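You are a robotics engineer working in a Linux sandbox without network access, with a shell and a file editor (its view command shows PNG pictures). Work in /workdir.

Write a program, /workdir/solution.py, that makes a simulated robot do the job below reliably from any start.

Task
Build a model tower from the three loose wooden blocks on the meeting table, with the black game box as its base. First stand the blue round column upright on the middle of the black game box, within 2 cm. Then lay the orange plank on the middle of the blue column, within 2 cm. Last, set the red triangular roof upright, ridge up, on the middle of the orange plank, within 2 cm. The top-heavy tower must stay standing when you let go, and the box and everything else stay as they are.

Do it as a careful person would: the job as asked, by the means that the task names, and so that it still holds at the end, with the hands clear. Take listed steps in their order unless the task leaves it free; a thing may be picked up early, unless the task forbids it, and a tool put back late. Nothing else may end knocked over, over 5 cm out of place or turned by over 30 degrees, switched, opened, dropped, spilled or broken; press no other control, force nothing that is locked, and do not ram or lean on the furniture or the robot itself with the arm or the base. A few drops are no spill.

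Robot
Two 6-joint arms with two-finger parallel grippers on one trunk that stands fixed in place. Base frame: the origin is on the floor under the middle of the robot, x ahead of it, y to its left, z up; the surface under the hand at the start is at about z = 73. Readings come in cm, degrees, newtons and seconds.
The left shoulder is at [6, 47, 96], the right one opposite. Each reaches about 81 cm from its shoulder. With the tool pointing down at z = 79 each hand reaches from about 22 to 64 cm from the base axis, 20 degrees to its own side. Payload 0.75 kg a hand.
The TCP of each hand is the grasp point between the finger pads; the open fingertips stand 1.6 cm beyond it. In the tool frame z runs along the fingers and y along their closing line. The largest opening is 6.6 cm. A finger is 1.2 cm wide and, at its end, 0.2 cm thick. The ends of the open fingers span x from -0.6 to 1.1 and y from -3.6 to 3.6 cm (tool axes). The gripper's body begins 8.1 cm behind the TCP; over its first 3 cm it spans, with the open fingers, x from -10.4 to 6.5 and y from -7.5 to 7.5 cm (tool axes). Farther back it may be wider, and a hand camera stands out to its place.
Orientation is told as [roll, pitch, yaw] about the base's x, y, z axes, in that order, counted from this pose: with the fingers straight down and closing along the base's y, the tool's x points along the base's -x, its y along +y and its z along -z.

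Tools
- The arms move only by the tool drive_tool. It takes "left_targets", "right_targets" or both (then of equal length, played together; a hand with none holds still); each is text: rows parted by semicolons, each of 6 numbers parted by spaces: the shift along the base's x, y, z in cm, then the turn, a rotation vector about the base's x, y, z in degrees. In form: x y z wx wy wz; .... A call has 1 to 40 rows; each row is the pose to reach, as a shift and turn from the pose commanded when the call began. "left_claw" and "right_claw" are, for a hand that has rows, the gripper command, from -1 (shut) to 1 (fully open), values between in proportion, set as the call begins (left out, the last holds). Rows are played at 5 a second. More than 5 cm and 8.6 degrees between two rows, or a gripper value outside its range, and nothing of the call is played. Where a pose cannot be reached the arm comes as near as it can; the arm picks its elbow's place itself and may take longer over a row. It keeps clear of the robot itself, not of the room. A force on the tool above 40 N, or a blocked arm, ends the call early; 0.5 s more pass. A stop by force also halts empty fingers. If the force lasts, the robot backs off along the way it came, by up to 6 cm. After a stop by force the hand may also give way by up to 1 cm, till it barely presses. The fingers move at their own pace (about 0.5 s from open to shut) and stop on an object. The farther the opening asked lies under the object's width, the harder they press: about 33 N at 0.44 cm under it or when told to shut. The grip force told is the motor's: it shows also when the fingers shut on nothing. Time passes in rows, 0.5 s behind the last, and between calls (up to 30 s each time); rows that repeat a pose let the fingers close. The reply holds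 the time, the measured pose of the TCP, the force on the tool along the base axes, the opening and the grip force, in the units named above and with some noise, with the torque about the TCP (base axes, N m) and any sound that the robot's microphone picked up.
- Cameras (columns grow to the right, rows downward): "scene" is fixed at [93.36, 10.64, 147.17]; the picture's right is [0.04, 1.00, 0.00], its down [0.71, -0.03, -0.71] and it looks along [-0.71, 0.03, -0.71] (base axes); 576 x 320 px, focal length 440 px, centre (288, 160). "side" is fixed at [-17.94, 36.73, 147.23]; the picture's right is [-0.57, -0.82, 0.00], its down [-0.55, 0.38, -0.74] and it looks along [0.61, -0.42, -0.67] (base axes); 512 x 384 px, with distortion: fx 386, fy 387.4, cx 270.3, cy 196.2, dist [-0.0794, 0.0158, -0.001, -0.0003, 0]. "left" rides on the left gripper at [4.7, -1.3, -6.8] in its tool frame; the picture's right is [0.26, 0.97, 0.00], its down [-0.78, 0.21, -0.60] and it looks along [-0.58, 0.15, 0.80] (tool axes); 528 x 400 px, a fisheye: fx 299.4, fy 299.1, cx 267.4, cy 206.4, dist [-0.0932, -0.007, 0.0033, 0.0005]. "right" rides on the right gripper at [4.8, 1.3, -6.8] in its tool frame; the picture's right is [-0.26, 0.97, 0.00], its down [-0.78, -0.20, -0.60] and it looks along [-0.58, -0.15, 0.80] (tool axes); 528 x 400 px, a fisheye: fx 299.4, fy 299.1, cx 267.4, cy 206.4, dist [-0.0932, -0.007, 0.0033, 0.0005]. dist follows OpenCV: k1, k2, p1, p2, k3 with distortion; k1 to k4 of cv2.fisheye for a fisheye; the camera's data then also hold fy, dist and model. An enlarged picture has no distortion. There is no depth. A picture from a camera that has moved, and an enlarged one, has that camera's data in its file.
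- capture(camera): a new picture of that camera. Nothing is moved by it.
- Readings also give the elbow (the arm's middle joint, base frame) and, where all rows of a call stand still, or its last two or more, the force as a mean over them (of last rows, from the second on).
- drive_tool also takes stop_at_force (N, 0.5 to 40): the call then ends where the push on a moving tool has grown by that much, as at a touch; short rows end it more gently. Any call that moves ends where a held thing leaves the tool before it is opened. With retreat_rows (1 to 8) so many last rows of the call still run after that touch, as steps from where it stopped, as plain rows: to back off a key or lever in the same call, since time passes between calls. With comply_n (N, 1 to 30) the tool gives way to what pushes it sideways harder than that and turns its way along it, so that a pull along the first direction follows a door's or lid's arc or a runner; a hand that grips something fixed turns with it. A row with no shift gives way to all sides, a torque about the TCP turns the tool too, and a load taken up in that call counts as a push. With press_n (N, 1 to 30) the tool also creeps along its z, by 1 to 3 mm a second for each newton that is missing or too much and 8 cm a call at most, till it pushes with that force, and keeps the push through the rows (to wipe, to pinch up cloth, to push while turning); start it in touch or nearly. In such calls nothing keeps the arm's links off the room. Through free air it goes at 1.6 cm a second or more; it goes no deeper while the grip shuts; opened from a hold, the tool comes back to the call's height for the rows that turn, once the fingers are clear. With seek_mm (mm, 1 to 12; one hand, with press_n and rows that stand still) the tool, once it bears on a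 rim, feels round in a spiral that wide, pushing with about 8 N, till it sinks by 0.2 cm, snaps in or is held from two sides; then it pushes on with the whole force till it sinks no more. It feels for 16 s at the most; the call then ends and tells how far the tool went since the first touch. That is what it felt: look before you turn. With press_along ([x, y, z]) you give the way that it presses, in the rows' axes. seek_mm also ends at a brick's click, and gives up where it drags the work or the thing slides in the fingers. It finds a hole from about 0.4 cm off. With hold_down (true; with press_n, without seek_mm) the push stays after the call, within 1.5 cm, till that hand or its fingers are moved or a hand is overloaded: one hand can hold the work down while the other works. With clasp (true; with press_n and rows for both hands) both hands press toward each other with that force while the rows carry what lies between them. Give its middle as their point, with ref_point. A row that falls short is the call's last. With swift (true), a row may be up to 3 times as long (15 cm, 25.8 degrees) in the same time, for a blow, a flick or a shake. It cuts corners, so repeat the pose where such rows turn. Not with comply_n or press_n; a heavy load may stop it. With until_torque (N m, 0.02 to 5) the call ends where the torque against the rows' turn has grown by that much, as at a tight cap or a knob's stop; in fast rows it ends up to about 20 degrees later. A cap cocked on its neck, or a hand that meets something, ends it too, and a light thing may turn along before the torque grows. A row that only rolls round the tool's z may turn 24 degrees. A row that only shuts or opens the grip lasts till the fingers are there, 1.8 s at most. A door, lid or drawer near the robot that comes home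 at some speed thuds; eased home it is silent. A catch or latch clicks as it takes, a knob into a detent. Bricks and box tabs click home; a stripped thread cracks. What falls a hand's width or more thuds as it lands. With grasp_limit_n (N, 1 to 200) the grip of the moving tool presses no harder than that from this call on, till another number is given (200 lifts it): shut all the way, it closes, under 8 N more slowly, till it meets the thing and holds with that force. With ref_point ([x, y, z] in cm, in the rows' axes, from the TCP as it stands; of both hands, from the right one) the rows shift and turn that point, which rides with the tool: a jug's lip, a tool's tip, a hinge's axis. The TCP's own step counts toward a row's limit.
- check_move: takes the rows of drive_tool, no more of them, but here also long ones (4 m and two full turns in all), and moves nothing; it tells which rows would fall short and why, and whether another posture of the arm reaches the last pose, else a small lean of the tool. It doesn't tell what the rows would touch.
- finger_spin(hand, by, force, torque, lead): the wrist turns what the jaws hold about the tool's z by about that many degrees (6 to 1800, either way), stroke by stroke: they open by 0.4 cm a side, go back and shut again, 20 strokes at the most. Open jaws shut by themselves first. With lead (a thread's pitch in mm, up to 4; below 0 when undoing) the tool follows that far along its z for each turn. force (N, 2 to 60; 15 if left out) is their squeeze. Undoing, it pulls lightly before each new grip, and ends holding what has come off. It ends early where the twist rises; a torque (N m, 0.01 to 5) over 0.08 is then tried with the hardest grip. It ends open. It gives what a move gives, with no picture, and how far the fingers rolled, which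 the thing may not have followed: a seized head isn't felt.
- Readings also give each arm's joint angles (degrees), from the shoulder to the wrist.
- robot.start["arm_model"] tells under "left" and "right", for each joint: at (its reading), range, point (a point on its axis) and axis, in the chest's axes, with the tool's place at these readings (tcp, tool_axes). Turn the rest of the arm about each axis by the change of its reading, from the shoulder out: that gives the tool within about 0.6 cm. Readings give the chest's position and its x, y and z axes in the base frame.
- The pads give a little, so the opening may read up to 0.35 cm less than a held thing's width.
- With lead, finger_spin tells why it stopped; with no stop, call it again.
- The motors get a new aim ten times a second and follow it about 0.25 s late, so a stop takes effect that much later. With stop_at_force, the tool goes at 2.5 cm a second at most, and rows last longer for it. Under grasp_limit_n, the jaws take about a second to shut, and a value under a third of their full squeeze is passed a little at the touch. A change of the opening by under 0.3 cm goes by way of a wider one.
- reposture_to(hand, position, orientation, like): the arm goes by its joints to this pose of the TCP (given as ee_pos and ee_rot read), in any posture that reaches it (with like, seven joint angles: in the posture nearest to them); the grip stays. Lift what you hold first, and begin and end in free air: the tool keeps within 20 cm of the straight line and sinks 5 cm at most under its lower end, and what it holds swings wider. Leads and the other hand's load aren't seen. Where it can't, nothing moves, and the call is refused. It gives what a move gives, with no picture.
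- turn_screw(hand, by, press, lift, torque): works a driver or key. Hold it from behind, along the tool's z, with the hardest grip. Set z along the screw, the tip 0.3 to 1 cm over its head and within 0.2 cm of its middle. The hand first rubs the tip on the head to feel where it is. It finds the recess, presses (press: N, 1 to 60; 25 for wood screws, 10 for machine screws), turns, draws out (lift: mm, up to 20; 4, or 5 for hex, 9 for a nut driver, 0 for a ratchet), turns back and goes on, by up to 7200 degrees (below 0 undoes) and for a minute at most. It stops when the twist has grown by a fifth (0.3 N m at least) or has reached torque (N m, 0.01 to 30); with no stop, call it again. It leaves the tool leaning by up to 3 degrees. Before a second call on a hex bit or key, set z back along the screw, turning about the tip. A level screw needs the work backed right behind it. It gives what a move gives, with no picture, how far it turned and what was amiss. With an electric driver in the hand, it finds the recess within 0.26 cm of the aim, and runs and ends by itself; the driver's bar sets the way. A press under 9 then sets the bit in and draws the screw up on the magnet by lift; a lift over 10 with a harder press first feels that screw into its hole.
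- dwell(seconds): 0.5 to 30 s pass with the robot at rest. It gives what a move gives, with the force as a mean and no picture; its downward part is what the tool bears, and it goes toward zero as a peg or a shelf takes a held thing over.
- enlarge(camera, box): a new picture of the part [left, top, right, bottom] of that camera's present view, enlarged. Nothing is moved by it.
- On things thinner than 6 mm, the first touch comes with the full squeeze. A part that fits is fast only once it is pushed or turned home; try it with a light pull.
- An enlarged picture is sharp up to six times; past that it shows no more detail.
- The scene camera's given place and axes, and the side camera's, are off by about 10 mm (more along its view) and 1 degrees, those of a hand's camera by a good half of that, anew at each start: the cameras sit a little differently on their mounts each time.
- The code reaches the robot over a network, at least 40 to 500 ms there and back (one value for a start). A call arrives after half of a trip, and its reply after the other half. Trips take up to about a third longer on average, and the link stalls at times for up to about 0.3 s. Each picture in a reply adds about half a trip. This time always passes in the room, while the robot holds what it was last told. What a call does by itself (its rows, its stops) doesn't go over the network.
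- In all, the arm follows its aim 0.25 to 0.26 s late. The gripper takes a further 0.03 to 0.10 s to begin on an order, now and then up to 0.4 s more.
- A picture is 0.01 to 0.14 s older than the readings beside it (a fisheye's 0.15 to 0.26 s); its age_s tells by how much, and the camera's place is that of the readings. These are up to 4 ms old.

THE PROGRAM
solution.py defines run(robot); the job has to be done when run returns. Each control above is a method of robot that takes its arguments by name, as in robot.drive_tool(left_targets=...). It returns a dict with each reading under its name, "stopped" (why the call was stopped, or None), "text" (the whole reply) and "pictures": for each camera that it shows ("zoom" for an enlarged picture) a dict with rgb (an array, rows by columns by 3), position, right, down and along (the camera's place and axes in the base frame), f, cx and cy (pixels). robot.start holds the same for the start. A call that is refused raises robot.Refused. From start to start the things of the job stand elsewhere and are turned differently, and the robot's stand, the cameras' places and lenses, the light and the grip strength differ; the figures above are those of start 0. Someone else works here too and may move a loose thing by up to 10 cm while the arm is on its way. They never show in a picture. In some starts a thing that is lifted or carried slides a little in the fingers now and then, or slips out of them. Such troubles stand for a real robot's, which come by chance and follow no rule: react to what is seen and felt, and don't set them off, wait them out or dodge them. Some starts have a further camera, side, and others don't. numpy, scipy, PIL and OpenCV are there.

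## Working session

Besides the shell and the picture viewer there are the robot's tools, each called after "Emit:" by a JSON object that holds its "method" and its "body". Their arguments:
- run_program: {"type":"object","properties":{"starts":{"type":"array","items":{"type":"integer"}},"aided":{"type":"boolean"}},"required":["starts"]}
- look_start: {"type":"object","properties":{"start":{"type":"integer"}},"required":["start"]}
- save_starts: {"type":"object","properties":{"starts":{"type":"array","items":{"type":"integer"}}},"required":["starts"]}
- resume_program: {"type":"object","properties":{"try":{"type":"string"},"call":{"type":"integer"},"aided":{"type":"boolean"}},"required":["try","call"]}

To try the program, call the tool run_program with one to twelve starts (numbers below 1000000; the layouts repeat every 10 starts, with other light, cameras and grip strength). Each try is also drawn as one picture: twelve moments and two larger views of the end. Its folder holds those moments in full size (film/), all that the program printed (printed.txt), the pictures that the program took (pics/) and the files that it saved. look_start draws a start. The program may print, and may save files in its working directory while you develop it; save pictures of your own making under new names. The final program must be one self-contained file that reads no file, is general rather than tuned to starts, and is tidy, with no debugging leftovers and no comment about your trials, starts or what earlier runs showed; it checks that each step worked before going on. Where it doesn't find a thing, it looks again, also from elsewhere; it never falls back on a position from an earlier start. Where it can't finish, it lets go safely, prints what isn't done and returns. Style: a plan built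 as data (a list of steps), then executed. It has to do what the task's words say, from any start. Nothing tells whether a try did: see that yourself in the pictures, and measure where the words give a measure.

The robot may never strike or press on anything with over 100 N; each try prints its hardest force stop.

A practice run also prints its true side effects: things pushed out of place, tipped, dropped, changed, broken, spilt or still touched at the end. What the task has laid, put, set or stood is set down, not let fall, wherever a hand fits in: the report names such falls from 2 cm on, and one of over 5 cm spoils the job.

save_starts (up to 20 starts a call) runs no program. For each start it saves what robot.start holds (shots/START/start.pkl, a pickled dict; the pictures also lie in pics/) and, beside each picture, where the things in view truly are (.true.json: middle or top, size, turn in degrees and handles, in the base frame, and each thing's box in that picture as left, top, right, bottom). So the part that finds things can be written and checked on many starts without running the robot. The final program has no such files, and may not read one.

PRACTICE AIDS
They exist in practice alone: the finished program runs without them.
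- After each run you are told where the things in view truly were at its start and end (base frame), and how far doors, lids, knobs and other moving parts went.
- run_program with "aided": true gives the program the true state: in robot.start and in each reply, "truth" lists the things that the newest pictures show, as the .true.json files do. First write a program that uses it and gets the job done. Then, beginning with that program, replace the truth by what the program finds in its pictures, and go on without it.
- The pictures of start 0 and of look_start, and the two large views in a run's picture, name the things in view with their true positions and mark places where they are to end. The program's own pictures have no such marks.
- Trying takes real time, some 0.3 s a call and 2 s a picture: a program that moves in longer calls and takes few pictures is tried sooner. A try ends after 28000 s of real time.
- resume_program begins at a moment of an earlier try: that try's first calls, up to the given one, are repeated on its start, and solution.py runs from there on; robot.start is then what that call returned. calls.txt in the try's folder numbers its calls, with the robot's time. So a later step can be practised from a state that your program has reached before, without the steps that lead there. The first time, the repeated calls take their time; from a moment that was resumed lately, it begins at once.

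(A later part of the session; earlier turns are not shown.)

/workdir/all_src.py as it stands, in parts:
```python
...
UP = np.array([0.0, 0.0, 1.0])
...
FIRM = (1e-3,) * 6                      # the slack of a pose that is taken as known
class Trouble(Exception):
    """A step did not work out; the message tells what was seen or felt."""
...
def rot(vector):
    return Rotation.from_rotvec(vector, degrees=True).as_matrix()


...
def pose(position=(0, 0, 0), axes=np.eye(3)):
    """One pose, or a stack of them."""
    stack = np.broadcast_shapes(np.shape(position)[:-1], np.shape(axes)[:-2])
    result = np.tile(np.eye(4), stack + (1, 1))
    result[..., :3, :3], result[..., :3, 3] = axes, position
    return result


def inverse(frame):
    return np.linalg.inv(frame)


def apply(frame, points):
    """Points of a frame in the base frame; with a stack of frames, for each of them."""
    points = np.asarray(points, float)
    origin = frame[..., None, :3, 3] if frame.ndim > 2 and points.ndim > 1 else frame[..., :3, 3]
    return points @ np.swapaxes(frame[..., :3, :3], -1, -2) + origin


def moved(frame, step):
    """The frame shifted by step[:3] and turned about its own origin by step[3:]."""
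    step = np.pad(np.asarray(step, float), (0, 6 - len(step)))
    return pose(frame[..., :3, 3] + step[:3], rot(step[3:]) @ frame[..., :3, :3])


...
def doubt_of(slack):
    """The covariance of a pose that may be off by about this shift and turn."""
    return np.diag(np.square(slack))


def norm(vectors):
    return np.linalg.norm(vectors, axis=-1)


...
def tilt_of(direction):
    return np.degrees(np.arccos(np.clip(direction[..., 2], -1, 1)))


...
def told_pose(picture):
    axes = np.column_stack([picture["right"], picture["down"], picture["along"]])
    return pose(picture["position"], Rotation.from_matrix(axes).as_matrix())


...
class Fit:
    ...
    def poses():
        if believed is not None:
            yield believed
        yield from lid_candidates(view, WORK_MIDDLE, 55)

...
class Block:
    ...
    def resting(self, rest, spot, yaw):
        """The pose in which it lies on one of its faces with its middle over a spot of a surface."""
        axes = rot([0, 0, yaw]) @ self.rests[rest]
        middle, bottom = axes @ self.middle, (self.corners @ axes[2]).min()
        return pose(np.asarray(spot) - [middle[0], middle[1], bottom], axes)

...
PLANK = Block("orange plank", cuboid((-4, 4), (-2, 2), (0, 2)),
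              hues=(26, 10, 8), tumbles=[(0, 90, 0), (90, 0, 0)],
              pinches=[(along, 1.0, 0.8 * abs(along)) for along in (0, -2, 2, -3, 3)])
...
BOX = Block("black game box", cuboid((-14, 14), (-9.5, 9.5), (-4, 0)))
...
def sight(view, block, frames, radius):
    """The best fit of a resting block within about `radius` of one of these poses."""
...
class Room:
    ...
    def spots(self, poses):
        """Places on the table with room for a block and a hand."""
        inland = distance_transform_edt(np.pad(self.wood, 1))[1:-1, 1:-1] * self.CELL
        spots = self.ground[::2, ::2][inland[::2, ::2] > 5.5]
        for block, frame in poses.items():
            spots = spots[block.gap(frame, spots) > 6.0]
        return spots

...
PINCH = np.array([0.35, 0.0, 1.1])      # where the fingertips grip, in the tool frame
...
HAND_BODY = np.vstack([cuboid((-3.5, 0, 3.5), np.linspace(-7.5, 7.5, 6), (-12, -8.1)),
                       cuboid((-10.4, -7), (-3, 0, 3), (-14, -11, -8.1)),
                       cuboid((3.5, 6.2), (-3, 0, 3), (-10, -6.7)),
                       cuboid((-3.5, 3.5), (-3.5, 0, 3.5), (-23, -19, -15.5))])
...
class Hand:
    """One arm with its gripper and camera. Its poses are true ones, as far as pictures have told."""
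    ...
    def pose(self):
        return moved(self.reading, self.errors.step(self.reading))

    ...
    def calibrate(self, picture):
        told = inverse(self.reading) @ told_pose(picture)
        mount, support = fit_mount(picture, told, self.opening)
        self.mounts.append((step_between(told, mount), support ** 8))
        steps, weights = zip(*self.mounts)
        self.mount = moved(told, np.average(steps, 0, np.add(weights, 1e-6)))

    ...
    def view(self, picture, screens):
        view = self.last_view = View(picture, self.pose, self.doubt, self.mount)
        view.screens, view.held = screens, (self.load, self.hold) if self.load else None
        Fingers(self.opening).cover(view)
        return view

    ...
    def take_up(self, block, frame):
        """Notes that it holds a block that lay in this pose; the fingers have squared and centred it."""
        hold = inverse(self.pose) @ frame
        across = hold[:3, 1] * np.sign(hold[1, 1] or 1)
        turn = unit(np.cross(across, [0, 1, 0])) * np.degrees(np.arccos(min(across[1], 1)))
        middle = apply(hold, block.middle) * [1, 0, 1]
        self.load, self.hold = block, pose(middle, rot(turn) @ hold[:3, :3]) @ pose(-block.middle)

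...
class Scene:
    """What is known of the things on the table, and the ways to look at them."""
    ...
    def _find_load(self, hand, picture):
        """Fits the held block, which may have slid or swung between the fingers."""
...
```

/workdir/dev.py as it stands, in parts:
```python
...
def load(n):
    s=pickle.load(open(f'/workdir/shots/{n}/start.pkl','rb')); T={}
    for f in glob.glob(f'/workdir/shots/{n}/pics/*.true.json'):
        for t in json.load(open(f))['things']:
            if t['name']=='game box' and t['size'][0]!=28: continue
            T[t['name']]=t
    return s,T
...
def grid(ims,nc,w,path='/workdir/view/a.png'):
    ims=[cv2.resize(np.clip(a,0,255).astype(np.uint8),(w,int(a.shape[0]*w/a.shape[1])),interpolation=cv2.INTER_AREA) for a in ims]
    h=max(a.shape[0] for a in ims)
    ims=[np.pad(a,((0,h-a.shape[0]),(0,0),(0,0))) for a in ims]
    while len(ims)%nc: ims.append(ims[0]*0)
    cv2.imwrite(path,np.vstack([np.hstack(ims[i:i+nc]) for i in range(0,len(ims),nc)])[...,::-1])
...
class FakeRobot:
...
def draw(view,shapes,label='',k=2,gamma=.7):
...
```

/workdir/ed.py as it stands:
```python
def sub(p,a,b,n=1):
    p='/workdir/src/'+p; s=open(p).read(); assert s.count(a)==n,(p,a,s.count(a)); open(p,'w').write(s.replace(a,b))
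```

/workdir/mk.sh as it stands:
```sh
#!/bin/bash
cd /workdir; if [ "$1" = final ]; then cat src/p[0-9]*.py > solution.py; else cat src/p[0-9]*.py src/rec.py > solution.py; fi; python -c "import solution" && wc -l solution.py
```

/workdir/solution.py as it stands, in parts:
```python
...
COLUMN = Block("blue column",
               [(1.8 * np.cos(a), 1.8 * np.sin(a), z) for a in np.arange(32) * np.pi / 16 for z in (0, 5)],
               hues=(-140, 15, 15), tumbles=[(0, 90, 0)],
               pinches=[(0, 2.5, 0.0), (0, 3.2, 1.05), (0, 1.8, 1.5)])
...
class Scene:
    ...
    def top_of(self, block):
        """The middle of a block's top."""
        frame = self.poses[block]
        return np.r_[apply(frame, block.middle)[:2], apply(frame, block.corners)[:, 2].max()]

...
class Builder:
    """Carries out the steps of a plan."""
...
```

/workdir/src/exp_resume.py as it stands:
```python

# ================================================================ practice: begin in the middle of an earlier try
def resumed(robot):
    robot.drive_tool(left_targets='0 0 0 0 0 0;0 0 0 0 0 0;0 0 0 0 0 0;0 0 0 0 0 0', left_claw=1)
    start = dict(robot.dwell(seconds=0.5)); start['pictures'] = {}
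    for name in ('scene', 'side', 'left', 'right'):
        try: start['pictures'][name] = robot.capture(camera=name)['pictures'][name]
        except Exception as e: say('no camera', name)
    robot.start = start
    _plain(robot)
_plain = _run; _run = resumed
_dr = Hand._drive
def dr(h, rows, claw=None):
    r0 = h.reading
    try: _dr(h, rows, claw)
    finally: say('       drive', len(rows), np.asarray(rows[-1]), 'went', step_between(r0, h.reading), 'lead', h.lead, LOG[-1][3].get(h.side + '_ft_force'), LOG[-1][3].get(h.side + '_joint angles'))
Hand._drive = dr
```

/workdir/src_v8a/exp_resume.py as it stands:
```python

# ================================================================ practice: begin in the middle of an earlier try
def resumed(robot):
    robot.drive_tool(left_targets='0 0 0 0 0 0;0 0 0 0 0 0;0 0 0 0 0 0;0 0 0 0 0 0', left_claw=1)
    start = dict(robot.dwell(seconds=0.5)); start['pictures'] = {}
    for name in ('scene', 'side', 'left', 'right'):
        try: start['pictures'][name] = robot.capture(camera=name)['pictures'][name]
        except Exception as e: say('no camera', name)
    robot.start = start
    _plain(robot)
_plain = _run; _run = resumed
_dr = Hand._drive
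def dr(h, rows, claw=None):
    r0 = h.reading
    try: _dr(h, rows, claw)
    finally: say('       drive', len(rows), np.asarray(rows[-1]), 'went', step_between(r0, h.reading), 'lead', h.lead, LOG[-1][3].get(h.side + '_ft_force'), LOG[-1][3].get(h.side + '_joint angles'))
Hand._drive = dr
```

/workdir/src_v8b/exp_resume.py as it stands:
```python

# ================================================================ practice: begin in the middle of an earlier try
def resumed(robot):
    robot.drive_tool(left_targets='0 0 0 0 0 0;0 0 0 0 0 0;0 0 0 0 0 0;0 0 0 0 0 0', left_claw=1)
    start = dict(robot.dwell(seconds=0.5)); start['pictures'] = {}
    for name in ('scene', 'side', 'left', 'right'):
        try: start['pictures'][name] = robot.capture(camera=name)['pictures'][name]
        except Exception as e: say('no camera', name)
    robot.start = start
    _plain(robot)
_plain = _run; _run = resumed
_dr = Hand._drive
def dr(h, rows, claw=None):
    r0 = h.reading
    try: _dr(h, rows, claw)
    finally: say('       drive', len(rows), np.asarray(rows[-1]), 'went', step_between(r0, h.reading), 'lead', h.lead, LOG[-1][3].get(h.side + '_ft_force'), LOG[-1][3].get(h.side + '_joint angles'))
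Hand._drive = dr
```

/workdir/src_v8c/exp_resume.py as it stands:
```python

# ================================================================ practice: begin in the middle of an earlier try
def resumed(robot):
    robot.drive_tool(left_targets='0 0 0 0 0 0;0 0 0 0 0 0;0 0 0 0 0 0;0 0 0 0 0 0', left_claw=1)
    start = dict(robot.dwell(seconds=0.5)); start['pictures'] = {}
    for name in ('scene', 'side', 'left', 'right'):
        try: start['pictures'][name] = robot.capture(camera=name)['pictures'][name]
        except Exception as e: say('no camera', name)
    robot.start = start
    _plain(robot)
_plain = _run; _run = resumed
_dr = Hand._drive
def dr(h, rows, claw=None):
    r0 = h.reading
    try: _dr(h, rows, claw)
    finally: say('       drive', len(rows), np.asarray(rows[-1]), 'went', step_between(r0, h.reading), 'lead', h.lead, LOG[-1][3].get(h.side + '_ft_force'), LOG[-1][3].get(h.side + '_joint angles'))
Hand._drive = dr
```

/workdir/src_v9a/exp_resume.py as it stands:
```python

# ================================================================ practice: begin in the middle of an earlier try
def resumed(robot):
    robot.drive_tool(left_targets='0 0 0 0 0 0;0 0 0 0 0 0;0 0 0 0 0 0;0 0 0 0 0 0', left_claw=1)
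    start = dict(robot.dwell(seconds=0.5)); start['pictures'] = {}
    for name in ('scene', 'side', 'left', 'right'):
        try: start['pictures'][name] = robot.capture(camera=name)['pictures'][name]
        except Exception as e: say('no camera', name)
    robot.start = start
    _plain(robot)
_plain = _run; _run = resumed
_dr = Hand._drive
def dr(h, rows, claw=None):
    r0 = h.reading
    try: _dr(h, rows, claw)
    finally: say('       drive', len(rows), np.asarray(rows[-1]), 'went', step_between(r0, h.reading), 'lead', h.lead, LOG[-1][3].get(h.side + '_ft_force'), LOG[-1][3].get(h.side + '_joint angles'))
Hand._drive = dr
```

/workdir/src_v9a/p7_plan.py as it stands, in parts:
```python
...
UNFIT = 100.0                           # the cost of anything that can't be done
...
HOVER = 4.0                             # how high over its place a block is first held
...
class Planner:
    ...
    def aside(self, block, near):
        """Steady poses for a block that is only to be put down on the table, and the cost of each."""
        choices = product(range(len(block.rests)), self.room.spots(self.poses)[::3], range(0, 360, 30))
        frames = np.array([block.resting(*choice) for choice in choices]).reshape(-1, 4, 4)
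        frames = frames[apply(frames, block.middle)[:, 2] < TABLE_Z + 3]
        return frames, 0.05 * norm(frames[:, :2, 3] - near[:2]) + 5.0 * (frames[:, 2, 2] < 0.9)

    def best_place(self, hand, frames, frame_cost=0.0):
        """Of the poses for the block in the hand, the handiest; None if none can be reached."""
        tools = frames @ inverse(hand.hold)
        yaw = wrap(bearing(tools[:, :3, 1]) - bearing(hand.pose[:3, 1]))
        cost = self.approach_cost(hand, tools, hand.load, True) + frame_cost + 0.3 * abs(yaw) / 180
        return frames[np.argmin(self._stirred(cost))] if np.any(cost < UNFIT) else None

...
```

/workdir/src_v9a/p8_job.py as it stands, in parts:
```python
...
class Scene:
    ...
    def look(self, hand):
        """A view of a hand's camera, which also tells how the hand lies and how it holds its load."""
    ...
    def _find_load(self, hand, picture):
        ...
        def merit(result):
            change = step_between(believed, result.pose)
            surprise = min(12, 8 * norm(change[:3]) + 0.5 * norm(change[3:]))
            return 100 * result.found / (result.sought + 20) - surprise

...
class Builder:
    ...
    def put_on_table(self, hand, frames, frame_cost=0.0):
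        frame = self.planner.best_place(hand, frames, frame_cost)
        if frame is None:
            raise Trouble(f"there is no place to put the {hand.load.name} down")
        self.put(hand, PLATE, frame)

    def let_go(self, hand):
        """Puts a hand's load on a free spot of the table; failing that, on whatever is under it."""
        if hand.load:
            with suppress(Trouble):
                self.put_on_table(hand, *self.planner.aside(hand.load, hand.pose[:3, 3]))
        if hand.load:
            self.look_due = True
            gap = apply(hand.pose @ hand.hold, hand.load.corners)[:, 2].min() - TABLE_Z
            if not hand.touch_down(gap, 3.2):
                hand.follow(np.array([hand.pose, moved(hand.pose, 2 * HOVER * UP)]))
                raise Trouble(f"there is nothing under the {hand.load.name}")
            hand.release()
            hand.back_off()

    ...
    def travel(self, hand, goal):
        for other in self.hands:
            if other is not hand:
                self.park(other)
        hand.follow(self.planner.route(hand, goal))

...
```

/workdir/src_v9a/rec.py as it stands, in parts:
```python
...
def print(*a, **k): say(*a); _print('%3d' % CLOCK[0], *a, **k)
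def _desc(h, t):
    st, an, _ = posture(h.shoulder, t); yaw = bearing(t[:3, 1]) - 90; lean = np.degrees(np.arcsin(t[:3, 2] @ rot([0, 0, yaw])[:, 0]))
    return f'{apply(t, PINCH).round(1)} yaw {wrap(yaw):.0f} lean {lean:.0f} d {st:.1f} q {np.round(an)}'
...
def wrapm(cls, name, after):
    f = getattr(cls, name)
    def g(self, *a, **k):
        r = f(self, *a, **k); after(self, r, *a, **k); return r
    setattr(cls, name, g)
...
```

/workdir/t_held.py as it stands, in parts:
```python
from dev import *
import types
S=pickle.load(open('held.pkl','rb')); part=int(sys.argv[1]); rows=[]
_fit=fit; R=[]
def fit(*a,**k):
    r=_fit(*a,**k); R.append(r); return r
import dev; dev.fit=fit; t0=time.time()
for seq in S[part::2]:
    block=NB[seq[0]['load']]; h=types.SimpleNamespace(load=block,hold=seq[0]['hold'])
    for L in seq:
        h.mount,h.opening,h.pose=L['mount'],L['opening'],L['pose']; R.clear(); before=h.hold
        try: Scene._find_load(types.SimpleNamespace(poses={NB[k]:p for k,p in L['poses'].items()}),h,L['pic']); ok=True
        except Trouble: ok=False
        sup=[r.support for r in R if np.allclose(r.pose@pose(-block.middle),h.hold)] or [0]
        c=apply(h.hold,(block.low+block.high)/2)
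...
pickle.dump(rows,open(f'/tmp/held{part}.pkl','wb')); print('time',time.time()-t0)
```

```bash
cd /workdir && cat held.sh; sed -n 40,70p dev.py; cat > /tmp/q.py <<'EOF'
import sys; sys.path.insert(0,'/workdir')
from dev import *
d='/workdir/runs/048_start206/pics/'
def pic(n):
    j=json.load(open(d+n+'.json')); j['rgb']=cv2.imread(d+n+'.png')[...,::-1].copy(); return j
s,T=load(206); h=Hand(FakeRobot(s),'left'); told=inverse(h.reading)@told_pose(s['pictures']['left']); h.calibrate(s['pictures']['left'])
sc=Scene(FakeRobot(s),[h]); sc.poses[BOX]=pose([46.4,-5.5,77],rot([0,0,-56]))
def at(n):
    p=pic(n); h.reading=told_pose(p)@inverse(told); return p
p=at('137_left'); h.opening=6.6
v=h.view(p,sc.poses); v.doubt=doubt_of(FIRM)
sg=sight(v,PLANK,[PLANK.resting(0,[64,18.6,73],45)],2.0); print(sg.credit,sg.pose[:3,3])
h.opening=3.89; h.take_up(PLANK,sg.pose); ims=[]
def say(): print('  mid',apply(h.hold,PLANK.middle),'tilt world',tilt_of((h.pose@h.hold)[:3,2]).round(1),'hold z',h.hold[:3,2])
say()
_fit=fit
def fit(*a,**k):
    r=_fit(*a,**k); print('    %.0f/%.0f'%(r.found,r.sought),r.pose[:3,3],r.pose[:3,2]); return r
import dev; dev.fit=fit
for n in('140_left','144_left'):
    p=at(n); print(n); sc._find_load(h,p); say()
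    v=h.view(p,{}); ims.append(draw(v,[(PLANK,h.pose@h.hold)]))
grid(ims,2,800)
EOF
python /tmp/q.py
```

```text
cd /workdir; export OMP_NUM_THREADS=1; python t_held.py 0 & python t_held.py 1; wait
python - <<"PY" | head -40
import pickle, numpy as np
np.set_printoptions(precision=2,suppress=True)
rows=pickle.load(open('/tmp/held0.pkl','rb'))+pickle.load(open('/tmp/held1.pkl','rb'))
for name in ('blue column','orange plank','red roof'):
    r=[x for x in rows if x[2]==name]; e=np.array([np.linalg.norm(x[6]) for x in r if x[6] is not None]); s=np.array([x[4] for x in r])
    print(name,len(r),'err med %.2f p90 %.2f max %.2f'%(np.median(e),np.percentile(e,90),e.max()),'support min %.2f p10 %.2f med %.2f'%(s.min(),np.percentile(s,10),np.median(s)),'fits/look %.1f'%np.mean([x[5] for x in r]))
for x in sorted(rows,key=lambda x:x[:2]):
    if not x[3] or x[4]<.6 or (x[6] is not None and np.linalg.norm(x[6])>.5): print(x[0],x[1],x[2],x[3],'sup %.2f'%x[4],'err',x[6],'change',x[7])
PY
def draw(view,shapes,label='',k=2,gamma=.7):
    im=cv2.resize(255*(np.clip(view.rgb,0,255)/255)**gamma,None,fx=k,fy=k).astype(np.uint8)
    cs,_=cv2.findContours(np.uint8(view.fingers),cv2.RETR_LIST,cv2.CHAIN_APPROX_SIMPLE)
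    cv2.drawContours(im,[c*k for c in cs],-1,(0,255,255),1)
    for shape,frame in shapes:
        e=shape.edges(view,frame,4); tol=np.maximum(1.5,.09*view.scale(e.points))
        for p,o,w,t in zip(view.pixels(e.points),e.offsets,e.weights,tol):
            cv2.circle(im,tuple(np.int32((p+.5)*k)),2,(0,255,0) if abs(o)<t and w>.15 else (255,255,0) if w>.15 else (255,0,255),-1)
    cv2.putText(im,label,(5,30),0,1,(255,255,0),2)
    return im

def surveys_of(run):
    """for each survey: call, views as they were after it, poses, truth"""
    out=[]; n=0; pics={}; tr={}
    for e in log_of(run):
        if e[0]=='start': pics.update(e[1]['pictures'])
        if e[0]=='call':
            n+=1
            if e[1]=='capture':
                pics.update(e[3]['pictures']); tr.update({t['name']:t for t in e[3].get('truth',[])})
        elif e[0]=='survey':
            P={NB[k]:p for k,p in e[1].items()}; views={k:View(pics[k],c[0]) for k,c in e[2].items()}
            for side,(p,m,o) in zip(('left','right'),e[3]):
                views[side]=View(pics[side],p,mount=m); Fingers(o).cover(views[side])
            for v in views.values(): v.screens=P
            out.append(dict(call=n,views=views,poses=P,truth=dict(tr)))
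    return out
0.7238006271701454 [63.86 19.13 73.  ]
  mid [0.49 0.   0.85] tilt world 1.6 hold z [-0.6  0.  -0.8]
140_left
    63/77 [ 0.54 -0.    0.89] [-0.61  0.   -0.79]
    78/78 [0.42 0.03 1.12] [-0.6   0.01 -0.8 ]
  mid [0.42 0.03 1.12] tilt world 1.1 hold z [-0.6   0.01 -0.8 ]
144_left
    24/71 [0.41 0.02 1.11] [-0.6   0.01 -0.8 ]
    57/83 [ 0.41 -0.06  1.33] [-0.52  0.02 -0.86]
    37/88 [ 0.11 -0.05  1.26] [-0.35  0.02 -0.94]
    28/46 [0.49 0.08 0.95] [-0.85 -0.02 -0.53]
    47/102 [ 0.06 -0.06  0.64] [ 0.12 -0.   -0.99]
    42/74 [0.41 0.08 0.79] [-0.96 -0.   -0.28]
    54/83 [ 0.4  -0.06  1.35] [-0.52  0.02 -0.86]
    61/94 [ 1.01 -0.02  1.73] [-0.33  0.02 -0.94]
    33/69 [ 1.72 -0.24  3.25] [-0.6   0.01 -0.8 ]
    22/49 [-0.39  0.    0.43] [-0.66  0.01 -0.76]
    30/69 [ 0.1  -0.13  1.07] [-0.61 -0.   -0.8 ]
    63/84 [ 0.45 -0.18  1.27] [-0.52  0.03 -0.85]
    59/94 [1.06 0.02 1.61] [-0.34  0.02 -0.94]
    11/35 [0.92 0.01 1.96] [-0.82  0.03 -0.58]
    53/96 [ 0.67 -0.04  1.38] [-0.19  0.   -0.98]
    38/55 [0.52 0.03 1.87] [-0.91 -0.   -0.42]
    54/94 [ 0.88 -0.08  1.97] [-0.31  0.01 -0.95]
    28/46 [ 1.25 -0.08  2.83] [-0.83  0.02 -0.56]
    41/88 [ 1.67 -0.09  2.2 ] [-0.05  0.   -1.  ]
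    49/79 [ 2.32 -0.28  1.97] [-1.   -0.01 -0.05]
    37/101 [ 1.62 -0.09  2.26] [-0.06  0.02 -1.  ]
    47/53 [ 1.51 -0.11  3.78] [-0.89 -0.   -0.46]
    38/84 [ 1.66 -0.18  2.82] [ 0.13 -0.   -0.99]
    39/47 [ 2.26 -0.45  4.03] [-0.96 -0.03 -0.27]
    45/85 [0.4  0.01 0.04] [-0.38  0.02 -0.92]
    22/51 [0.14 0.03 0.27] [-0.89 -0.01 -0.45]
    49/102 [ 0.11 -0.04  0.39] [ 0.12  0.   -0.99]
    56/89 [-0.22  0.    0.66] [-0.99 -0.01 -0.11]
    55/84 [ 0.39 -0.06  1.36] [-0.52  0.02 -0.86]
    27/46 [-0.15  0.07  1.42] [-0.79 -0.   -0.61]
    40/88 [ 0.01 -0.11  1.1 ] [ 0.19  0.01 -0.98]
    36/82 [-0.14  0.05  1.32] [-0.98 -0.   -0.21]
    54/84 [ 0.39 -0.06  1.37] [-0.52  0.02 -0.86]
    65/82 [0.42 0.07 1.76] [-0.56  0.01 -0.83]
    41/71 [ 1.02 -0.23  3.64] [-0.45  0.02 -0.89]
    28/54 [-0.58 -0.01  1.16] [-0.69  0.02 -0.73]
    41/91 [ 1.31 -0.01  0.99] [-0.38  0.02 -0.93]
    15/40 [1.19 0.04 0.58] [-0.84  0.02 -0.54]
    39/85 [ 1.03 -0.14  0.37] [ 0.11  0.   -0.99]
    42/69 [ 1.24  0.03 -0.16] [-0.93  0.02 -0.37]
    51/91 [1.34 0.03 1.1 ] [-0.39  0.03 -0.92]
    36/69 [ 2.03 -0.14  2.04] [-0.62  0.02 -0.79]
    44/77 [ 2.89 -0.29  2.65] [-0.79  0.01 -0.61]
    42/71 [ 0.89 -0.04  0.08] [-0.61  0.02 -0.79]
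    54/84 [ 0.39 -0.05  1.38] [-0.52  0.02 -0.86]
    26/40 [0.2  0.03 1.83] [-0.87  0.01 -0.49]
    43/97 [-0.3  -0.17  2.31] [ 0.08 -0.   -1.  ]
    34/65 [-0.03  0.02  2.1 ] [-0.95  0.   -0.33]
    48/87 [-0.16 -0.04  2.76] [-0.36  0.02 -0.93]
    40/52 [ 0.9  -0.1   3.35] [-0.78  0.   -0.63]
    46/87 [-0.3  -0.08  3.1 ] [-0.31  0.01 -0.95]
    43/53 [0.05 0.02 2.79] [-0.91  0.01 -0.41]
    54/92 [ 0.32 -0.13  3.1 ] [-0.18  0.02 -0.98]
    46/52 [ 1.49 -0.12  3.82] [-0.89 -0.   -0.46]
    42/82 [ 0.87 -0.19  3.42] [ 0.09 -0.01 -1.  ]
    47/70 [ 1.81 -0.45  3.5 ] [-1. -0.  0.]
    31/89 [-0.56 -0.14  1.16] [-0.28  0.02 -0.96]
    18/46 [-0.56  0.02  0.64] [-0.85  0.09 -0.52]
    49/102 [ 0.06 -0.07  0.62] [ 0.12 -0.   -0.99]
    55/89 [-0.42  0.01  0.89] [-1.   -0.01 -0.09]
    43/96 [1.8  0.04 1.06] [-0.32  0.03 -0.95]
    24/33 [1.79 0.04 1.04] [-0.85  0.02 -0.52]
    41/98 [1.78 0.02 1.22] [-0.27  0.01 -0.96]
    51/87 [ 2.54 -0.13  1.3 ] [-1.   -0.02 -0.08]
    48/99 [ 1.7  -0.01  1.43] [-0.26  0.03 -0.97]
    40/53 [ 2.16 -0.06  2.52] [-0.89 -0.   -0.46]
    39/86 [ 2.11 -0.15  1.96] [ 0.08 -0.   -1.  ]
    46/59 [ 3.   -0.15  1.4 ] [-0.98  0.01 -0.19]
    26/77 [ 2.35 -0.18  2.77] [-0.28  0.01 -0.96]
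    47/77 [ 2.93 -0.25  2.55] [-0.79  0.01 -0.61]
    44/83 [ 2.29 -0.14  2.04] [ 0.08 -0.   -1.  ]
    42/53 [ 2.53 -0.13  4.09] [-0.98 -0.01 -0.19]
    45/88 [ 0.41  0.01 -0.57] [-0.31  0.04 -0.95]
    26/39 [ 0.93  0.05 -0.35] [-0.84  0.   -0.55]
    47/101 [ 0.17 -0.03  0.1 ] [ 0.11  0.   -0.99]
    47/81 [ 0.79  0.12 -0.08] [-0.96 -0.   -0.28]
  mid [0.42 0.07 1.76] tilt world 4.0 hold z [-0.56  0.01 -0.83]
```

```bash
cd /workdir && diff -r src src_v9a; md5sum solution.py
```

```text
diff -r src/p4_blocks.py src_v9a/p4_blocks.py
193c193
<               pinches=[(along, 1.0, 0.8 * abs(along)) for along in (0, -2, 2, -3, 3)])
---
>               pinches=[(0, 1.0, 0.0), (2, 1.0, 1.6), (3, 1.0, 2.4)])
196c196
<              pinches=[(0, 1.3, 0.0), (-1.8, 0.9, 1.45), (1.8, 0.9, 1.45)])
---
>              pinches=[(0, 1.3, 0.0), (1.8, 0.9, 1.45)])
f4b873e5023fd2b10b0a60a540c76c09  solution.py
```

View /workdir/view/a.png

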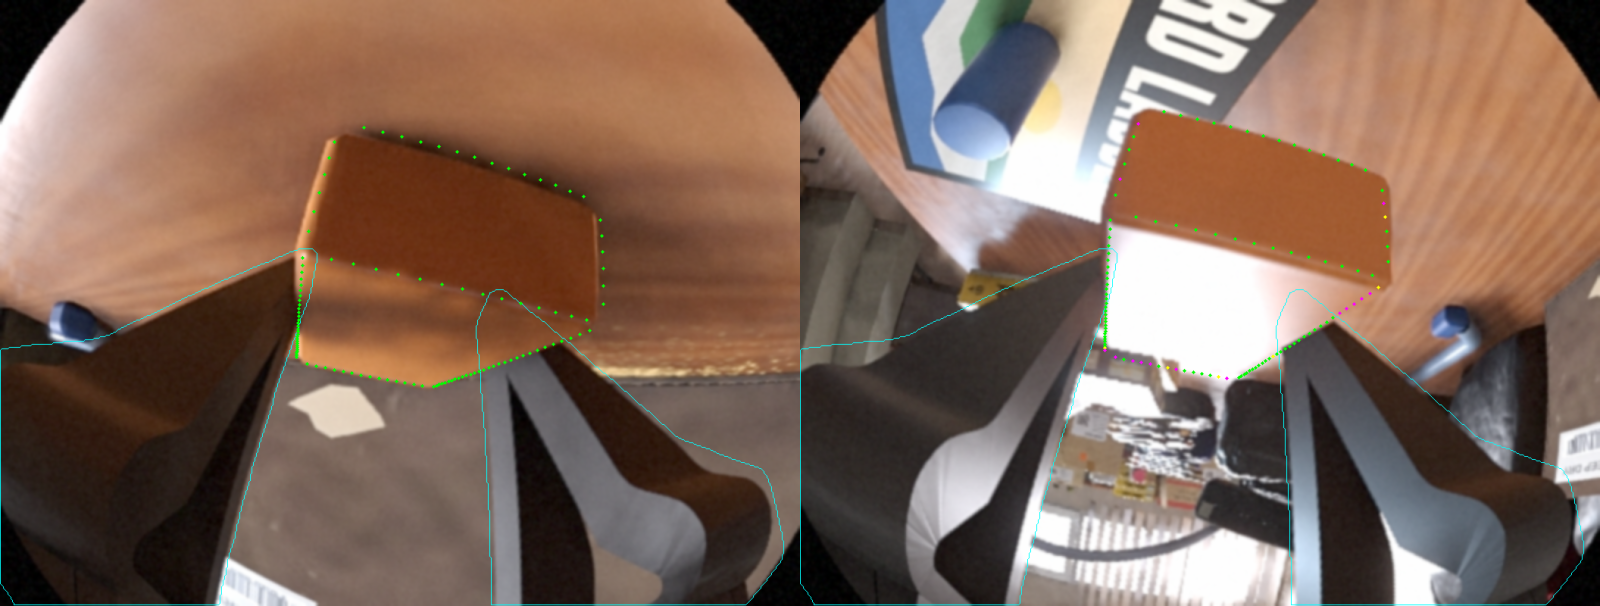

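```bash
cd /workdir && cat t_held.py | head -30; cat > /tmp/e.py <<'EOF'
from ed import sub
sub('p7_plan.py', '''    def best_place(self, hand, frames, frame_cost=0.0):
''', '''    def clearing(self, hand):
        """A pose high over a free spot of the table, with the hand tilted as it is."""
        axes = rot(np.outer(range(0, 360, 30), UP)) @ hand.pose[:3, :3]
        tools = pose(self.room.spots(self.poses)[::3, None] + 2 * UP, axes).reshape(-1, 4, 4) @ pose(-PINCH)
        way = norm(apply(tools, HAND_BODY) - apply(hand.pose, HAND_BODY)).mean(-1)
        cost = self.cost(hand, tools, most_danger=0.85) + 0.05 * way
        if not np.any(cost < UNFIT):
            raise Trouble(f"there is no free spot for the {hand.load.name}")
        return moved(tools[np.argmin(cost)], 2 * HOVER * UP)

    def best_place(self, hand, frames, frame_cost=0.0):
''')
sub('p8_job.py', '''        """Puts a hand's load on a free spot of the table; failing that, on whatever is under it."""
        if hand.load:
            with suppress(Trouble):
                self.put_on_table(hand, *self.planner.aside(hand.load, hand.pose[:3, 3]))
        if hand.load:
            self.look_due = True
            gap''', '''        """Takes a hand's load over the free table, looks at it, and puts it down; if need be, by feel."""
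        if hand.load:
            self.look_due = True
            with suppress(Trouble):
                self.travel(hand, self.planner.clearing(hand))
                self.scene.look(hand)
                self.put_on_table(hand, *self.planner.aside(hand.load, hand.pose[:3, 3]))
        if hand.load:
            gap''')
EOF
PYTHONPATH=. python /tmp/e.py && awk 'length>110' src/p*.py; time timeout 280 bash held.sh
```

```text
from dev import *
import types
S=pickle.load(open('held.pkl','rb')); part=int(sys.argv[1]); rows=[]
_fit=fit; R=[]
def fit(*a,**k):
    r=_fit(*a,**k); R.append(r); return r
import dev; dev.fit=fit; t0=time.time()
for seq in S[part::2]:
    block=NB[seq[0]['load']]; h=types.SimpleNamespace(load=block,hold=seq[0]['hold'])
    for L in seq:
        h.mount,h.opening,h.pose=L['mount'],L['opening'],L['pose']; R.clear(); before=h.hold
        try: Scene._find_load(types.SimpleNamespace(poses={NB[k]:p for k,p in L['poses'].items()}),h,L['pic']); ok=True
        except Trouble: ok=False
        sup=[r.support for r in R if np.allclose(r.pose@pose(-block.middle),h.hold)] or [0]
        c=apply(h.hold,(block.low+block.high)/2)
        rows.append((L['run'],L['call'],block.name,ok,sup[0],len(R),None if L['ref'] is None else c-L['ref'],c-apply(before,(block.low+block.high)/2),c-apply(L['hold2'],(block.low+block.high)/2)))
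pickle.dump(rows,open(f'/tmp/held{part}.pkl','wb')); print('time',time.time()-t0)
time 46.102274656295776
time 69.7177345752716
blue column 205 err med 0.15 p90 0.23 max 0.38 support min 0.69 p10 0.84 med 0.95 fits/look 11.4
orange plank 245 err med 0.20 p90 0.34 max 0.59 support min 0.73 p10 0.87 med 0.94 fits/look 7.0
red roof 201 err med 0.17 p90 0.29 max 0.39 support min 0.82 p10 0.91 med 0.98 fits/look 2.9
006_start1 128 orange plank True sup 0.94 err [ 0.37  0.07 -0.45] change [ 0.05 -0.   -0.03]
008_start6 78 orange plank True sup 0.75 err [-0.14  0.21  0.44] change [ 0.02 -0.   -0.02]
real	1m11.712s
user	1m54.453s
sys	0m2.481s
```

```bash
cd /workdir && cat > /tmp/q.py <<'EOF'
import sys; sys.path.insert(0,'/workdir')
from dev import *
d='/workdir/runs/048_start206/pics/'
def pic(n):
    j=json.load(open(d+n+'.json')); j['rgb']=cv2.imread(d+n+'.png')[...,::-1].copy(); return j
s,T=load(206); h=Hand(FakeRobot(s),'left'); told=inverse(h.reading)@told_pose(s['pictures']['left']); h.calibrate(s['pictures']['left'])
sc=Scene(FakeRobot(s),[h]); sc.poses[BOX]=pose([46.4,-5.5,77],rot([0,0,-56])); m0=h.mount
def at(n):
    p=pic(n); h.reading=told_pose(p)@inverse(told); return p
rng=np.random.default_rng(0); out=[]
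for k in range(8):
    h.mount=moved(m0,rng.normal(0,1,6)*[.05,.05,.05,.15,.15,.15]); h.load=None
    p=at('137_left'); h.opening=6.6
    v=h.view(p,sc.poses); v.doubt=doubt_of(FIRM)
    sg=sight(v,PLANK,[PLANK.resting(0,[64,18.6,73],45)],2.0)
    h.opening=3.89; h.take_up(PLANK,sg.pose)
    for n in('140_left','144_left'): sc._find_load(h,at(n))
    out.append((apply(h.hold,PLANK.middle)[[0,2]].round(1).tolist(),round(tilt_of((h.pose@h.hold)[:3,2]))))
print(out)
EOF
OMP_NUM_THREADS=1 python /tmp/q.py; sed -i 's|(result.sought + 20) - surprise|(result.sought + 40) - surprise|' src/p8_job.py; OMP_NUM_THREADS=1 python /tmp/q.py; timeout 280 bash held.sh
```

```text
[([0.4, 1.8], 4), ([0.5, 1.2], 4), ([0.3, 1.2], 4), ([0.4, 1.3], 4), ([1.5, 3.7], 31), ([0.4, 1.2], 4), ([1.4, 3.8], 31), ([1.6, 3.8], 31)]
[([0.4, 1.8], 4), ([0.5, 1.1], 3), ([0.4, 1.1], 3), ([0.4, 1.3], 4), ([0.5, 1.9], 4), ([0.4, 1.2], 4), ([0.4, 1.8], 4), ([0.5, 1.4], 3)]
time 53.680166244506836
time 73.12053513526917
blue column 205 err med 0.15 p90 0.24 max 0.47 support min 0.69 p10 0.83 med 0.95 fits/look 12.9
orange plank 245 err med 0.20 p90 0.34 max 0.59 support min 0.73 p10 0.87 med 0.94 fits/look 7.0
red roof 201 err med 0.17 p90 0.30 max 0.39 support min 0.82 p10 0.91 med 0.98 fits/look 2.9
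006_start1 128 orange plank True sup 0.94 err [ 0.37  0.07 -0.45] change [ 0.05 -0.   -0.03]
008_start6 78 orange plank True sup 0.75 err [-0.14  0.21  0.44] change [ 0.02 -0.   -0.02]
```

```bash
cd /workdir && rm -rf src_v9b; cp -r src src_v9b; ./mk.sh && cat src/exp_resume.py >> solution.py && python -c "import solution"
```

```text
1941 solution.py
```

Emit:
{"method": "resume_program", "body": {"try": "048_start203", "call": 133}}

```text
start 203: the program ran to its end; ended at 430 s after 44 calls; force stops 0; side effects: none; picture: runs/050_start203/film.png
truly, at the start (base frame, cm): toy column middle [43.9, 34.0, 75.5], turned 121.0 degrees; game box middle [51.3, 0.2, 75.0], turned -31.0 degrees; toy plank middle [59.9, 18.7, 74.0], turned -135.0 degrees; toy roof middle [25.0, -10.2, 74.7], turned -135.0 degrees; torn carton front flap middle [54.7, 61.5, 96.6], turned to 100.0 degrees (shut 0.0, open 130.0); bag of wetsuits middle [72.7, 52.0, 91.3], turned -118.0 degrees; torn carton middle [72.7, 52.0, 83.0], turned -118.0 degrees; swim fin middle [84.8, 38.9, 108.4], turned -52.0 degrees
truly, at the end (base frame, cm): toy column middle [51.4, 0.1, 79.5], turned 28.0 degrees; game box middle [51.3, 0.2, 75.0], turned -31.0 degrees; toy plank middle [51.3, 0.1, 83.0], turned 140.0 degrees; toy roof middle [20.5, -2.9, 74.8], turned -127.0 degrees; torn carton front flap middle [54.7, 61.5, 96.6], turned to 100.0 degrees (shut 0.0, open 130.0)
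truly, parts that move: torn carton front flap turns from 0 (shut) to 130 (open) degrees: 100 at the start, 100 to 100 on the way, 100 at the end
  6 Trouble: neither hand can get at the blue column and take it to its place.
 14 Trouble: neither hand can get at the blue column and take it to its place.
 20 Trouble: neither hand can get at the blue column and take it to its place.
 26 Trouble: neither hand can get at the blue column and take it to its place.
 32 Trouble: neither hand can get at the blue column and take it to its place.
 38 Trouble: neither hand can get at the blue column and take it to its place.
 44 Trouble: neither hand can get at the blue column and take it to its place.
 44 Not done: stand the blue column on the middle of the black game box.
 44 Not done: lay the orange plank on the middle of the blue column.
 44 Not done: set the red roof, ridge up, on the middle of the orange plank.
```

```bash
cd /workdir && grep -v "eased\|drive" $(ls -d runs/*start203 | tail -1)/dbg.txt | cut -c1-230 | head -50
```

```text
  6 survey {'me box': ([50.8, -0.3, 77.0], -31, 0), 'd roof': ([20.0, -3.2, 73.0], 54, 0), 'column': ([78.9, 12.8, 74.8], -141, 90)} cpu 25
  6 Trouble: neither hand can get at the blue column and take it to its place.
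  6   route l worst 0.0 top 103
  7   route r worst 0.0 top 104
 14 survey {'me box': ([50.8, -0.3, 77.0], -31, 0), 'd roof': ([20.0, -3.2, 73.0], 54, 0), 'column': ([83.1, 15.6, 74.8], 39, 90)} cpu 49
 14 Trouble: neither hand can get at the blue column and take it to its place.
 20 survey {'me box': ([50.8, -0.3, 77.0], -31, 0), 'd roof': ([20.0, -3.2, 73.0], 54, 0), ' plank': ([44.3, 5.5, 77.0], 151, 0), 'column': ([78.9, 12.8, 74.8], -141, 90)} cpu 74
 20 Trouble: neither hand can get at the blue column and take it to its place.
 26 survey {'me box': ([50.8, -0.3, 77.0], -31, 0), 'd roof': ([20.0, -3.2, 73.0], 54, 0), ' plank': ([44.3, 5.5, 77.0], 151, 0), 'column': ([83.1, 15.6, 74.8], 39, 90)} cpu 102
 26 Trouble: neither hand can get at the blue column and take it to its place.
 32 survey {'me box': ([50.8, -0.3, 77.0], -31, 0), 'd roof': ([20.0, -3.2, 73.0], 54, 0), ' plank': ([44.3, 5.5, 77.0], 151, 0), 'column': ([78.9, 12.8, 74.8], -141, 90)} cpu 133
 32 Trouble: neither hand can get at the blue column and take it to its place.
 38 survey {'me box': ([50.8, -0.3, 77.0], -31, 0), 'd roof': ([20.0, -3.2, 73.0], 54, 0), ' plank': ([44.3, 5.5, 77.0], 151, 0), 'column': ([83.1, 15.6, 74.8], 39, 90)} cpu 165
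 38 Trouble: neither hand can get at the blue column and take it to its place.
 44 survey {'me box': ([50.8, -0.3, 77.0], -31, 0), 'd roof': ([20.0, -3.2, 73.0], 54, 0), ' plank': ([44.3, 5.5, 77.0], 151, 0), 'column': ([78.9, 12.8, 74.8], -141, 90)} cpu 196
 44 Trouble: neither hand can get at the blue column and take it to its place.
 44 Not done: stand the blue column on the middle of the black game box.
 44 Not done: lay the orange plank on the middle of the blue column.
 44 Not done: set the red roof, ridge up, on the middle of the orange plank.
 44 cpu 197 extra pics None
```

```bash
cd /workdir && cat > src/exp_letgo.py <<'EOF'

_bi = Builder.__init__
def bi(b, *a):
    _bi(b, *a)
    b.poses[COLUMN] = pose(b.scene.top_of(BOX)); b.poses[PLANK] = pose(b.scene.top_of(COLUMN), rot([0, 0, 140]))
Builder.__init__ = bi
_st = Builder.stack; _pt = Builder.put_on_table; _K = [0]
def st(b, hand, base):
    _K[0] += 1; say('STACK', _K[0])
    return False if _K[0] < 3 else _st(b, hand, base)
def pt(b, *a):
    if _K[0] == 2 and len(a) == 3: say('FORCED BLIND'); raise Trouble('forced')
    return _pt(b, *a)
Builder.stack = st; Builder.put_on_table = pt
wrapm(Planner, 'clearing', lambda pl, t, hand: say('  clearing', _desc(hand, t)))
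EOF
./mk.sh && cat src/exp_resume.py src/exp_letgo.py >> solution.py && python -c "import solution"
```

```text
1941 solution.py
```

Emit:
{"method": "resume_program", "body": {"try": "048_start203", "call": 133}}

```text
start 203: the program ran to its end; ended at 540 s after 164 calls; force stops 0; side effects: none; picture: runs/051_start203/film.png
truly, at the start (base frame, cm): toy column middle [43.9, 34.0, 75.5], turned 121.0 degrees; game box middle [51.3, 0.2, 75.0], turned -31.0 degrees; toy plank middle [59.9, 18.7, 74.0], turned -135.0 degrees; toy roof middle [25.0, -10.2, 74.7], turned -135.0 degrees; torn carton front flap middle [54.7, 61.5, 96.6], turned to 100.0 degrees (shut 0.0, open 130.0); bag of wetsuits middle [72.7, 52.0, 91.3], turned -118.0 degrees; torn carton middle [72.7, 52.0, 83.0], turned -118.0 degrees; swim fin middle [84.8, 38.9, 108.4], turned -52.0 degrees
truly, at the end (base frame, cm): toy column middle [51.4, 0.1, 79.5], turned 28.0 degrees; game box middle [51.3, 0.1, 75.0], turned -31.0 degrees; toy plank middle [51.4, 0.1, 83.0], turned 140.0 degrees; toy roof middle [51.4, 0.2, 85.7], turned -40.0 degrees; torn carton front flap middle [54.7, 61.5, 96.6], turned to 100.0 degrees (shut 0.0, open 130.0)
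truly, parts that move: torn carton front flap turns from 0 (shut) to 130 (open) degrees: 100 at the start, 100 to 100 on the way, 100 at the end
```

```bash
cd /workdir && grep -v "eased\|drive" $(ls -d runs/*start203 | tail -1)/dbg.txt | cut -c1-210 | head -110
```

```text
  6 survey {'me box': ([50.8, -0.3, 77.0], -31, 0), 'd roof': ([20.0, -3.2, 73.0], 54, 0), ' plank': ([44.3, 5.5, 77.0], 151, 0), 'column': ([79.7, 12.0, 74.8], -45, 90)} cpu 24
  6 LEG carry red roof left cost 14.4 along 2 skew -32 [20.8 -1.6 74.1] yaw -158 lean 45 d 51.9 q [-47.  70. 125.  24.] 
  6   route r worst 0.0 top 104
  7   route l worst 0.4 top 103
 10    look l lid  roll 2.0 off [-0.4 -0.2  0.3] [-0.4  1.8 -0.4] sd 0.88 
 10      inspect red roof True credit 0.90 shown 1.00 pinch [ 8.4  -3.38  8.14] 
 10 LEG carry red roof left cost 16.9 along 2 skew -32 [20.1 -1.3 74.1] yaw -159 lean 53 d 52.5 q [-52.  76. 130.  20.] 
 10   route l worst 2.3 top 81
 13    look l lid  roll 2.0 off [-0.2 -0.1  0.6] [-0.5  2.2 -0.4] sd 0.71 
 13      inspect red roof True credit 0.94 shown 1.00 pinch [ 8.32 -3.08  6.92] 
 23    look l lid  roll 1.9 off [-0.2 -0.   0.5] [-0.4  2.  -0.5] sd 0.69 
 23      inspect red roof True credit 1.00 shown 1.00 pinch [1.61 0.58 4.14] 
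 30    look l lid  roll 2.1 off [-0.2 -0.1  0.6] [-0.3  1.7 -0.4] sd 0.63 
 30      inspect red roof True credit 0.96 shown 1.00 pinch [1.7  0.24 1.04] 
 31    shut 3.91
 33    look l lid  roll 2.1 off [-0.3 -0.1  0.5] [-0.2  1.3 -0.4] sd 0.56 load [0.49, 0.92] max 0.92 of 2 w 3.91 mid [-1.2   0.08  2.84] 
 33 STACK 1
 33   clearing [36. 18. 83.] yaw 50 lean 53 d 46.0 q [  46.   82. -136.   41.]
 34    touch_down True gap -0.01 moved [ 0.01 -0.01 -0.   -0.    0.    0.  ]
 36   route l worst 102.9 top 101
 43 survey {'me box': ([50.8, -0.3, 77.0], -31, 0), 'column': ([50.8, -0.3, 77.0], 0, 0), 'd roof': ([18.5, -2.6, 73.0], 14, 0), ' plank': ([50.8, -0.3, 82.0], 140, 0)} cpu 79
 43 LEG carry red roof left cost 7.0 along 2 skew 0 [20.3 -2.1 74.1] yaw -166 lean 38 d 53.4 q [-38.  73. 123.  23.] 
 43   route l worst 0.7 top 103
 46    look l lid  roll 2.3 off [-0.4 -0.1  0.4] [-0.1  1.9 -0.3] sd 0.73 
 46      inspect red roof True credit 1.00 shown 1.00 pinch [ 8.29 -1.28  8.6 ] 
 46 LEG carry red roof left cost 10.2 along 2 skew -22 [19.7 -1.3 74.1] yaw -177 lean 38 d 54.6 q [-34.  80. 128.  20.] 
 46   route l worst 2.1 top 82
 49    look l lid  roll 2.6 off [-0.4  0.   0.4] [ 0.2  2.  -0.2] sd 0.64 
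 49      inspect red roof True credit 0.96 shown 1.00 pinch [ 7.77 -1.32  8.63] 
 60    look l lid  roll 2.7 off [-0.4  0.1  0.5] [ 0.2  1.9 -0.2] sd 0.63 
 60      inspect red roof True credit 1.00 shown 1.00 pinch [1.6  0.4  4.16] 
 66    look l lid  roll 2.8 off [-0.4  0.1  0.5] [ 0.1  1.8 -0.1] sd 0.59 
 66      inspect red roof True credit 1.00 shown 1.00 pinch [1.78 0.33 1.07] 
 67    shut 3.91
 69    look l lid  roll 2.7 off [-0.5  0.1  0.5] [ 0.1  1.5 -0.2] sd 0.54 load [0.31, 0.97] max 0.97 of 2 w 3.91 mid [-1.72  0.05  2.29] 
 69 STACK 2
 69   clearing [27.  6. 83.] yaw -147 lean 37 d 46.7 q [-40.  69. 119.  44.]
 69   route l worst 2.1 top 83
 72    look l lid  roll 2.4 off [-0.4 -0.   0.4] [-0.4  1.6 -0.4] sd 0.63 load [0.98, 0.98] max 0.98 of 2 w 3.91 mid [-1.7   0.04  2.26] 
 72 FORCED BLIND
102    touch_down True gap 9.69 moved [-0.07  0.07 -9.89 -0.89 -0.91  0.28]
104   route l worst 0.4 top 101
111 survey {'me box': ([50.8, -0.3, 77.0], -31, 0), 'column': ([50.8, -0.3, 77.0], 0, 0), 'd roof': ([25.3, 5.0, 73.0], 40, 0), ' plank': ([50.8, -0.3, 82.0], 140, 0)} cpu 137
111 LEG carry red roof left cost 1.1 along 0 skew 0 [25.3  5.  74.5] yaw -140 lean 38 d 44.8 q [-49.  54. 124.  37.] 
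111   route l worst 0.3 top 103
114    look l lid 50/53 50/53 50/52. roll 2.1 off [ 0.  -0.3  0.6] [-0.9  1.2 -0.1] sd 0.35 
114      inspect red roof True credit 0.92 shown 1.00 pinch [6.43 0.5  9.17] 
124    look l lid  roll 2.2 off [-0.1 -0.3  0.4] [-0.7  1.1 -0.1] sd 0.52 
124      inspect red roof True credit 0.97 shown 1.00 pinch [ 0.13 -0.13  4.4 ] 
129    look l lid  roll 2.2 off [-0.1 -0.3  0.4] [-0.6  1.2 -0.2] sd 0.52 
129      inspect red roof True credit 1.00 shown 1.00 pinch [ 0.01 -0.07  1.47] 
130    shut 3.89
132    look l lid  roll 2.3 off [-0.1 -0.3  0.4] [-0.7  1.1 -0.1] sd 0.50 load [1.0, 0.98] max 1.00 of 2 w 3.89 mid [ 0.54 -0.    1.31] 
132 STACK 3
132   place [50.9 -0.4 85.4] yaw -40 lean 37 d 53.2 q [  9.  31. -15.  36.]
132   vantage [-8.08 -4.96  0.  ]
132   route l worst 0.3 top 89
136    look l lid 50/51 50/51 51/52. roll 1.7 off [-0.1  0.2 -0.2] [ 0.8  1.4 -0.1] sd 0.39 load [0.98, 0.97] max 0.98 of 2 w 3.89 mid [0.55 0.01 1.35] 
136      inspect orange plank True credit 0.94 shown 0.76 pinch [3.85 8.24 9.03] 
136   route l worst 0.0 top 91
139    look l lid 40/40 40/40 40/40. roll 1.5 off [-0.2  0.1 -0.2] [ 0.8  1.3 -0.1] sd 0.40 load [0.97, 0.98] max 0.98 of 2 w 3.89 mid [0.56 0.01 1.37] 
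146    look l lid 39/43 39/43 41/44. roll 1.4 off [-0.1  0.1 -0.2] [1.  1.2 0. ] sd 0.37 load [1.0, 1.0] max 1.00 of 2 w 3.89 mid [0.57 0.01 1.38] 
150    look l lid 38/39 38/39 38/39. roll 1.3 off [-0.   0.1 -0.1] [1.1 1.2 0.1] sd 0.35 load [1.0, 1.0] max 1.00 of 2 w 3.89 mid [0.57 0.01 1.37] 
153    touch_down True gap 0.53 moved [ 0.01  0.02 -0.57 -0.01 -0.13 -0.08]
157    look l lid 111/112 111/112 111/112. roll 1.2 off [-0.1  0.1 -0.1] [1.2 1.3 0.1] sd 0.30 
157      inspect red roof True credit 0.98 shown 1.00 pinch [ 6.52 -0.42  7.11] 
157   PUT [0.0, 0.0, 0.08]
157   route l worst 0.0 top 101
164 survey {'me box': ([50.8, -0.3, 77.0], -31, 0), 'column': ([50.8, -0.3, 77.0], 0, 0), ' plank': ([50.8, -0.3, 82.0], 140, 0), 'd roof': ([50.9, -0.3, 84.0], 139, 0)} cpu 143
164 cpu 143 extra pics None
```

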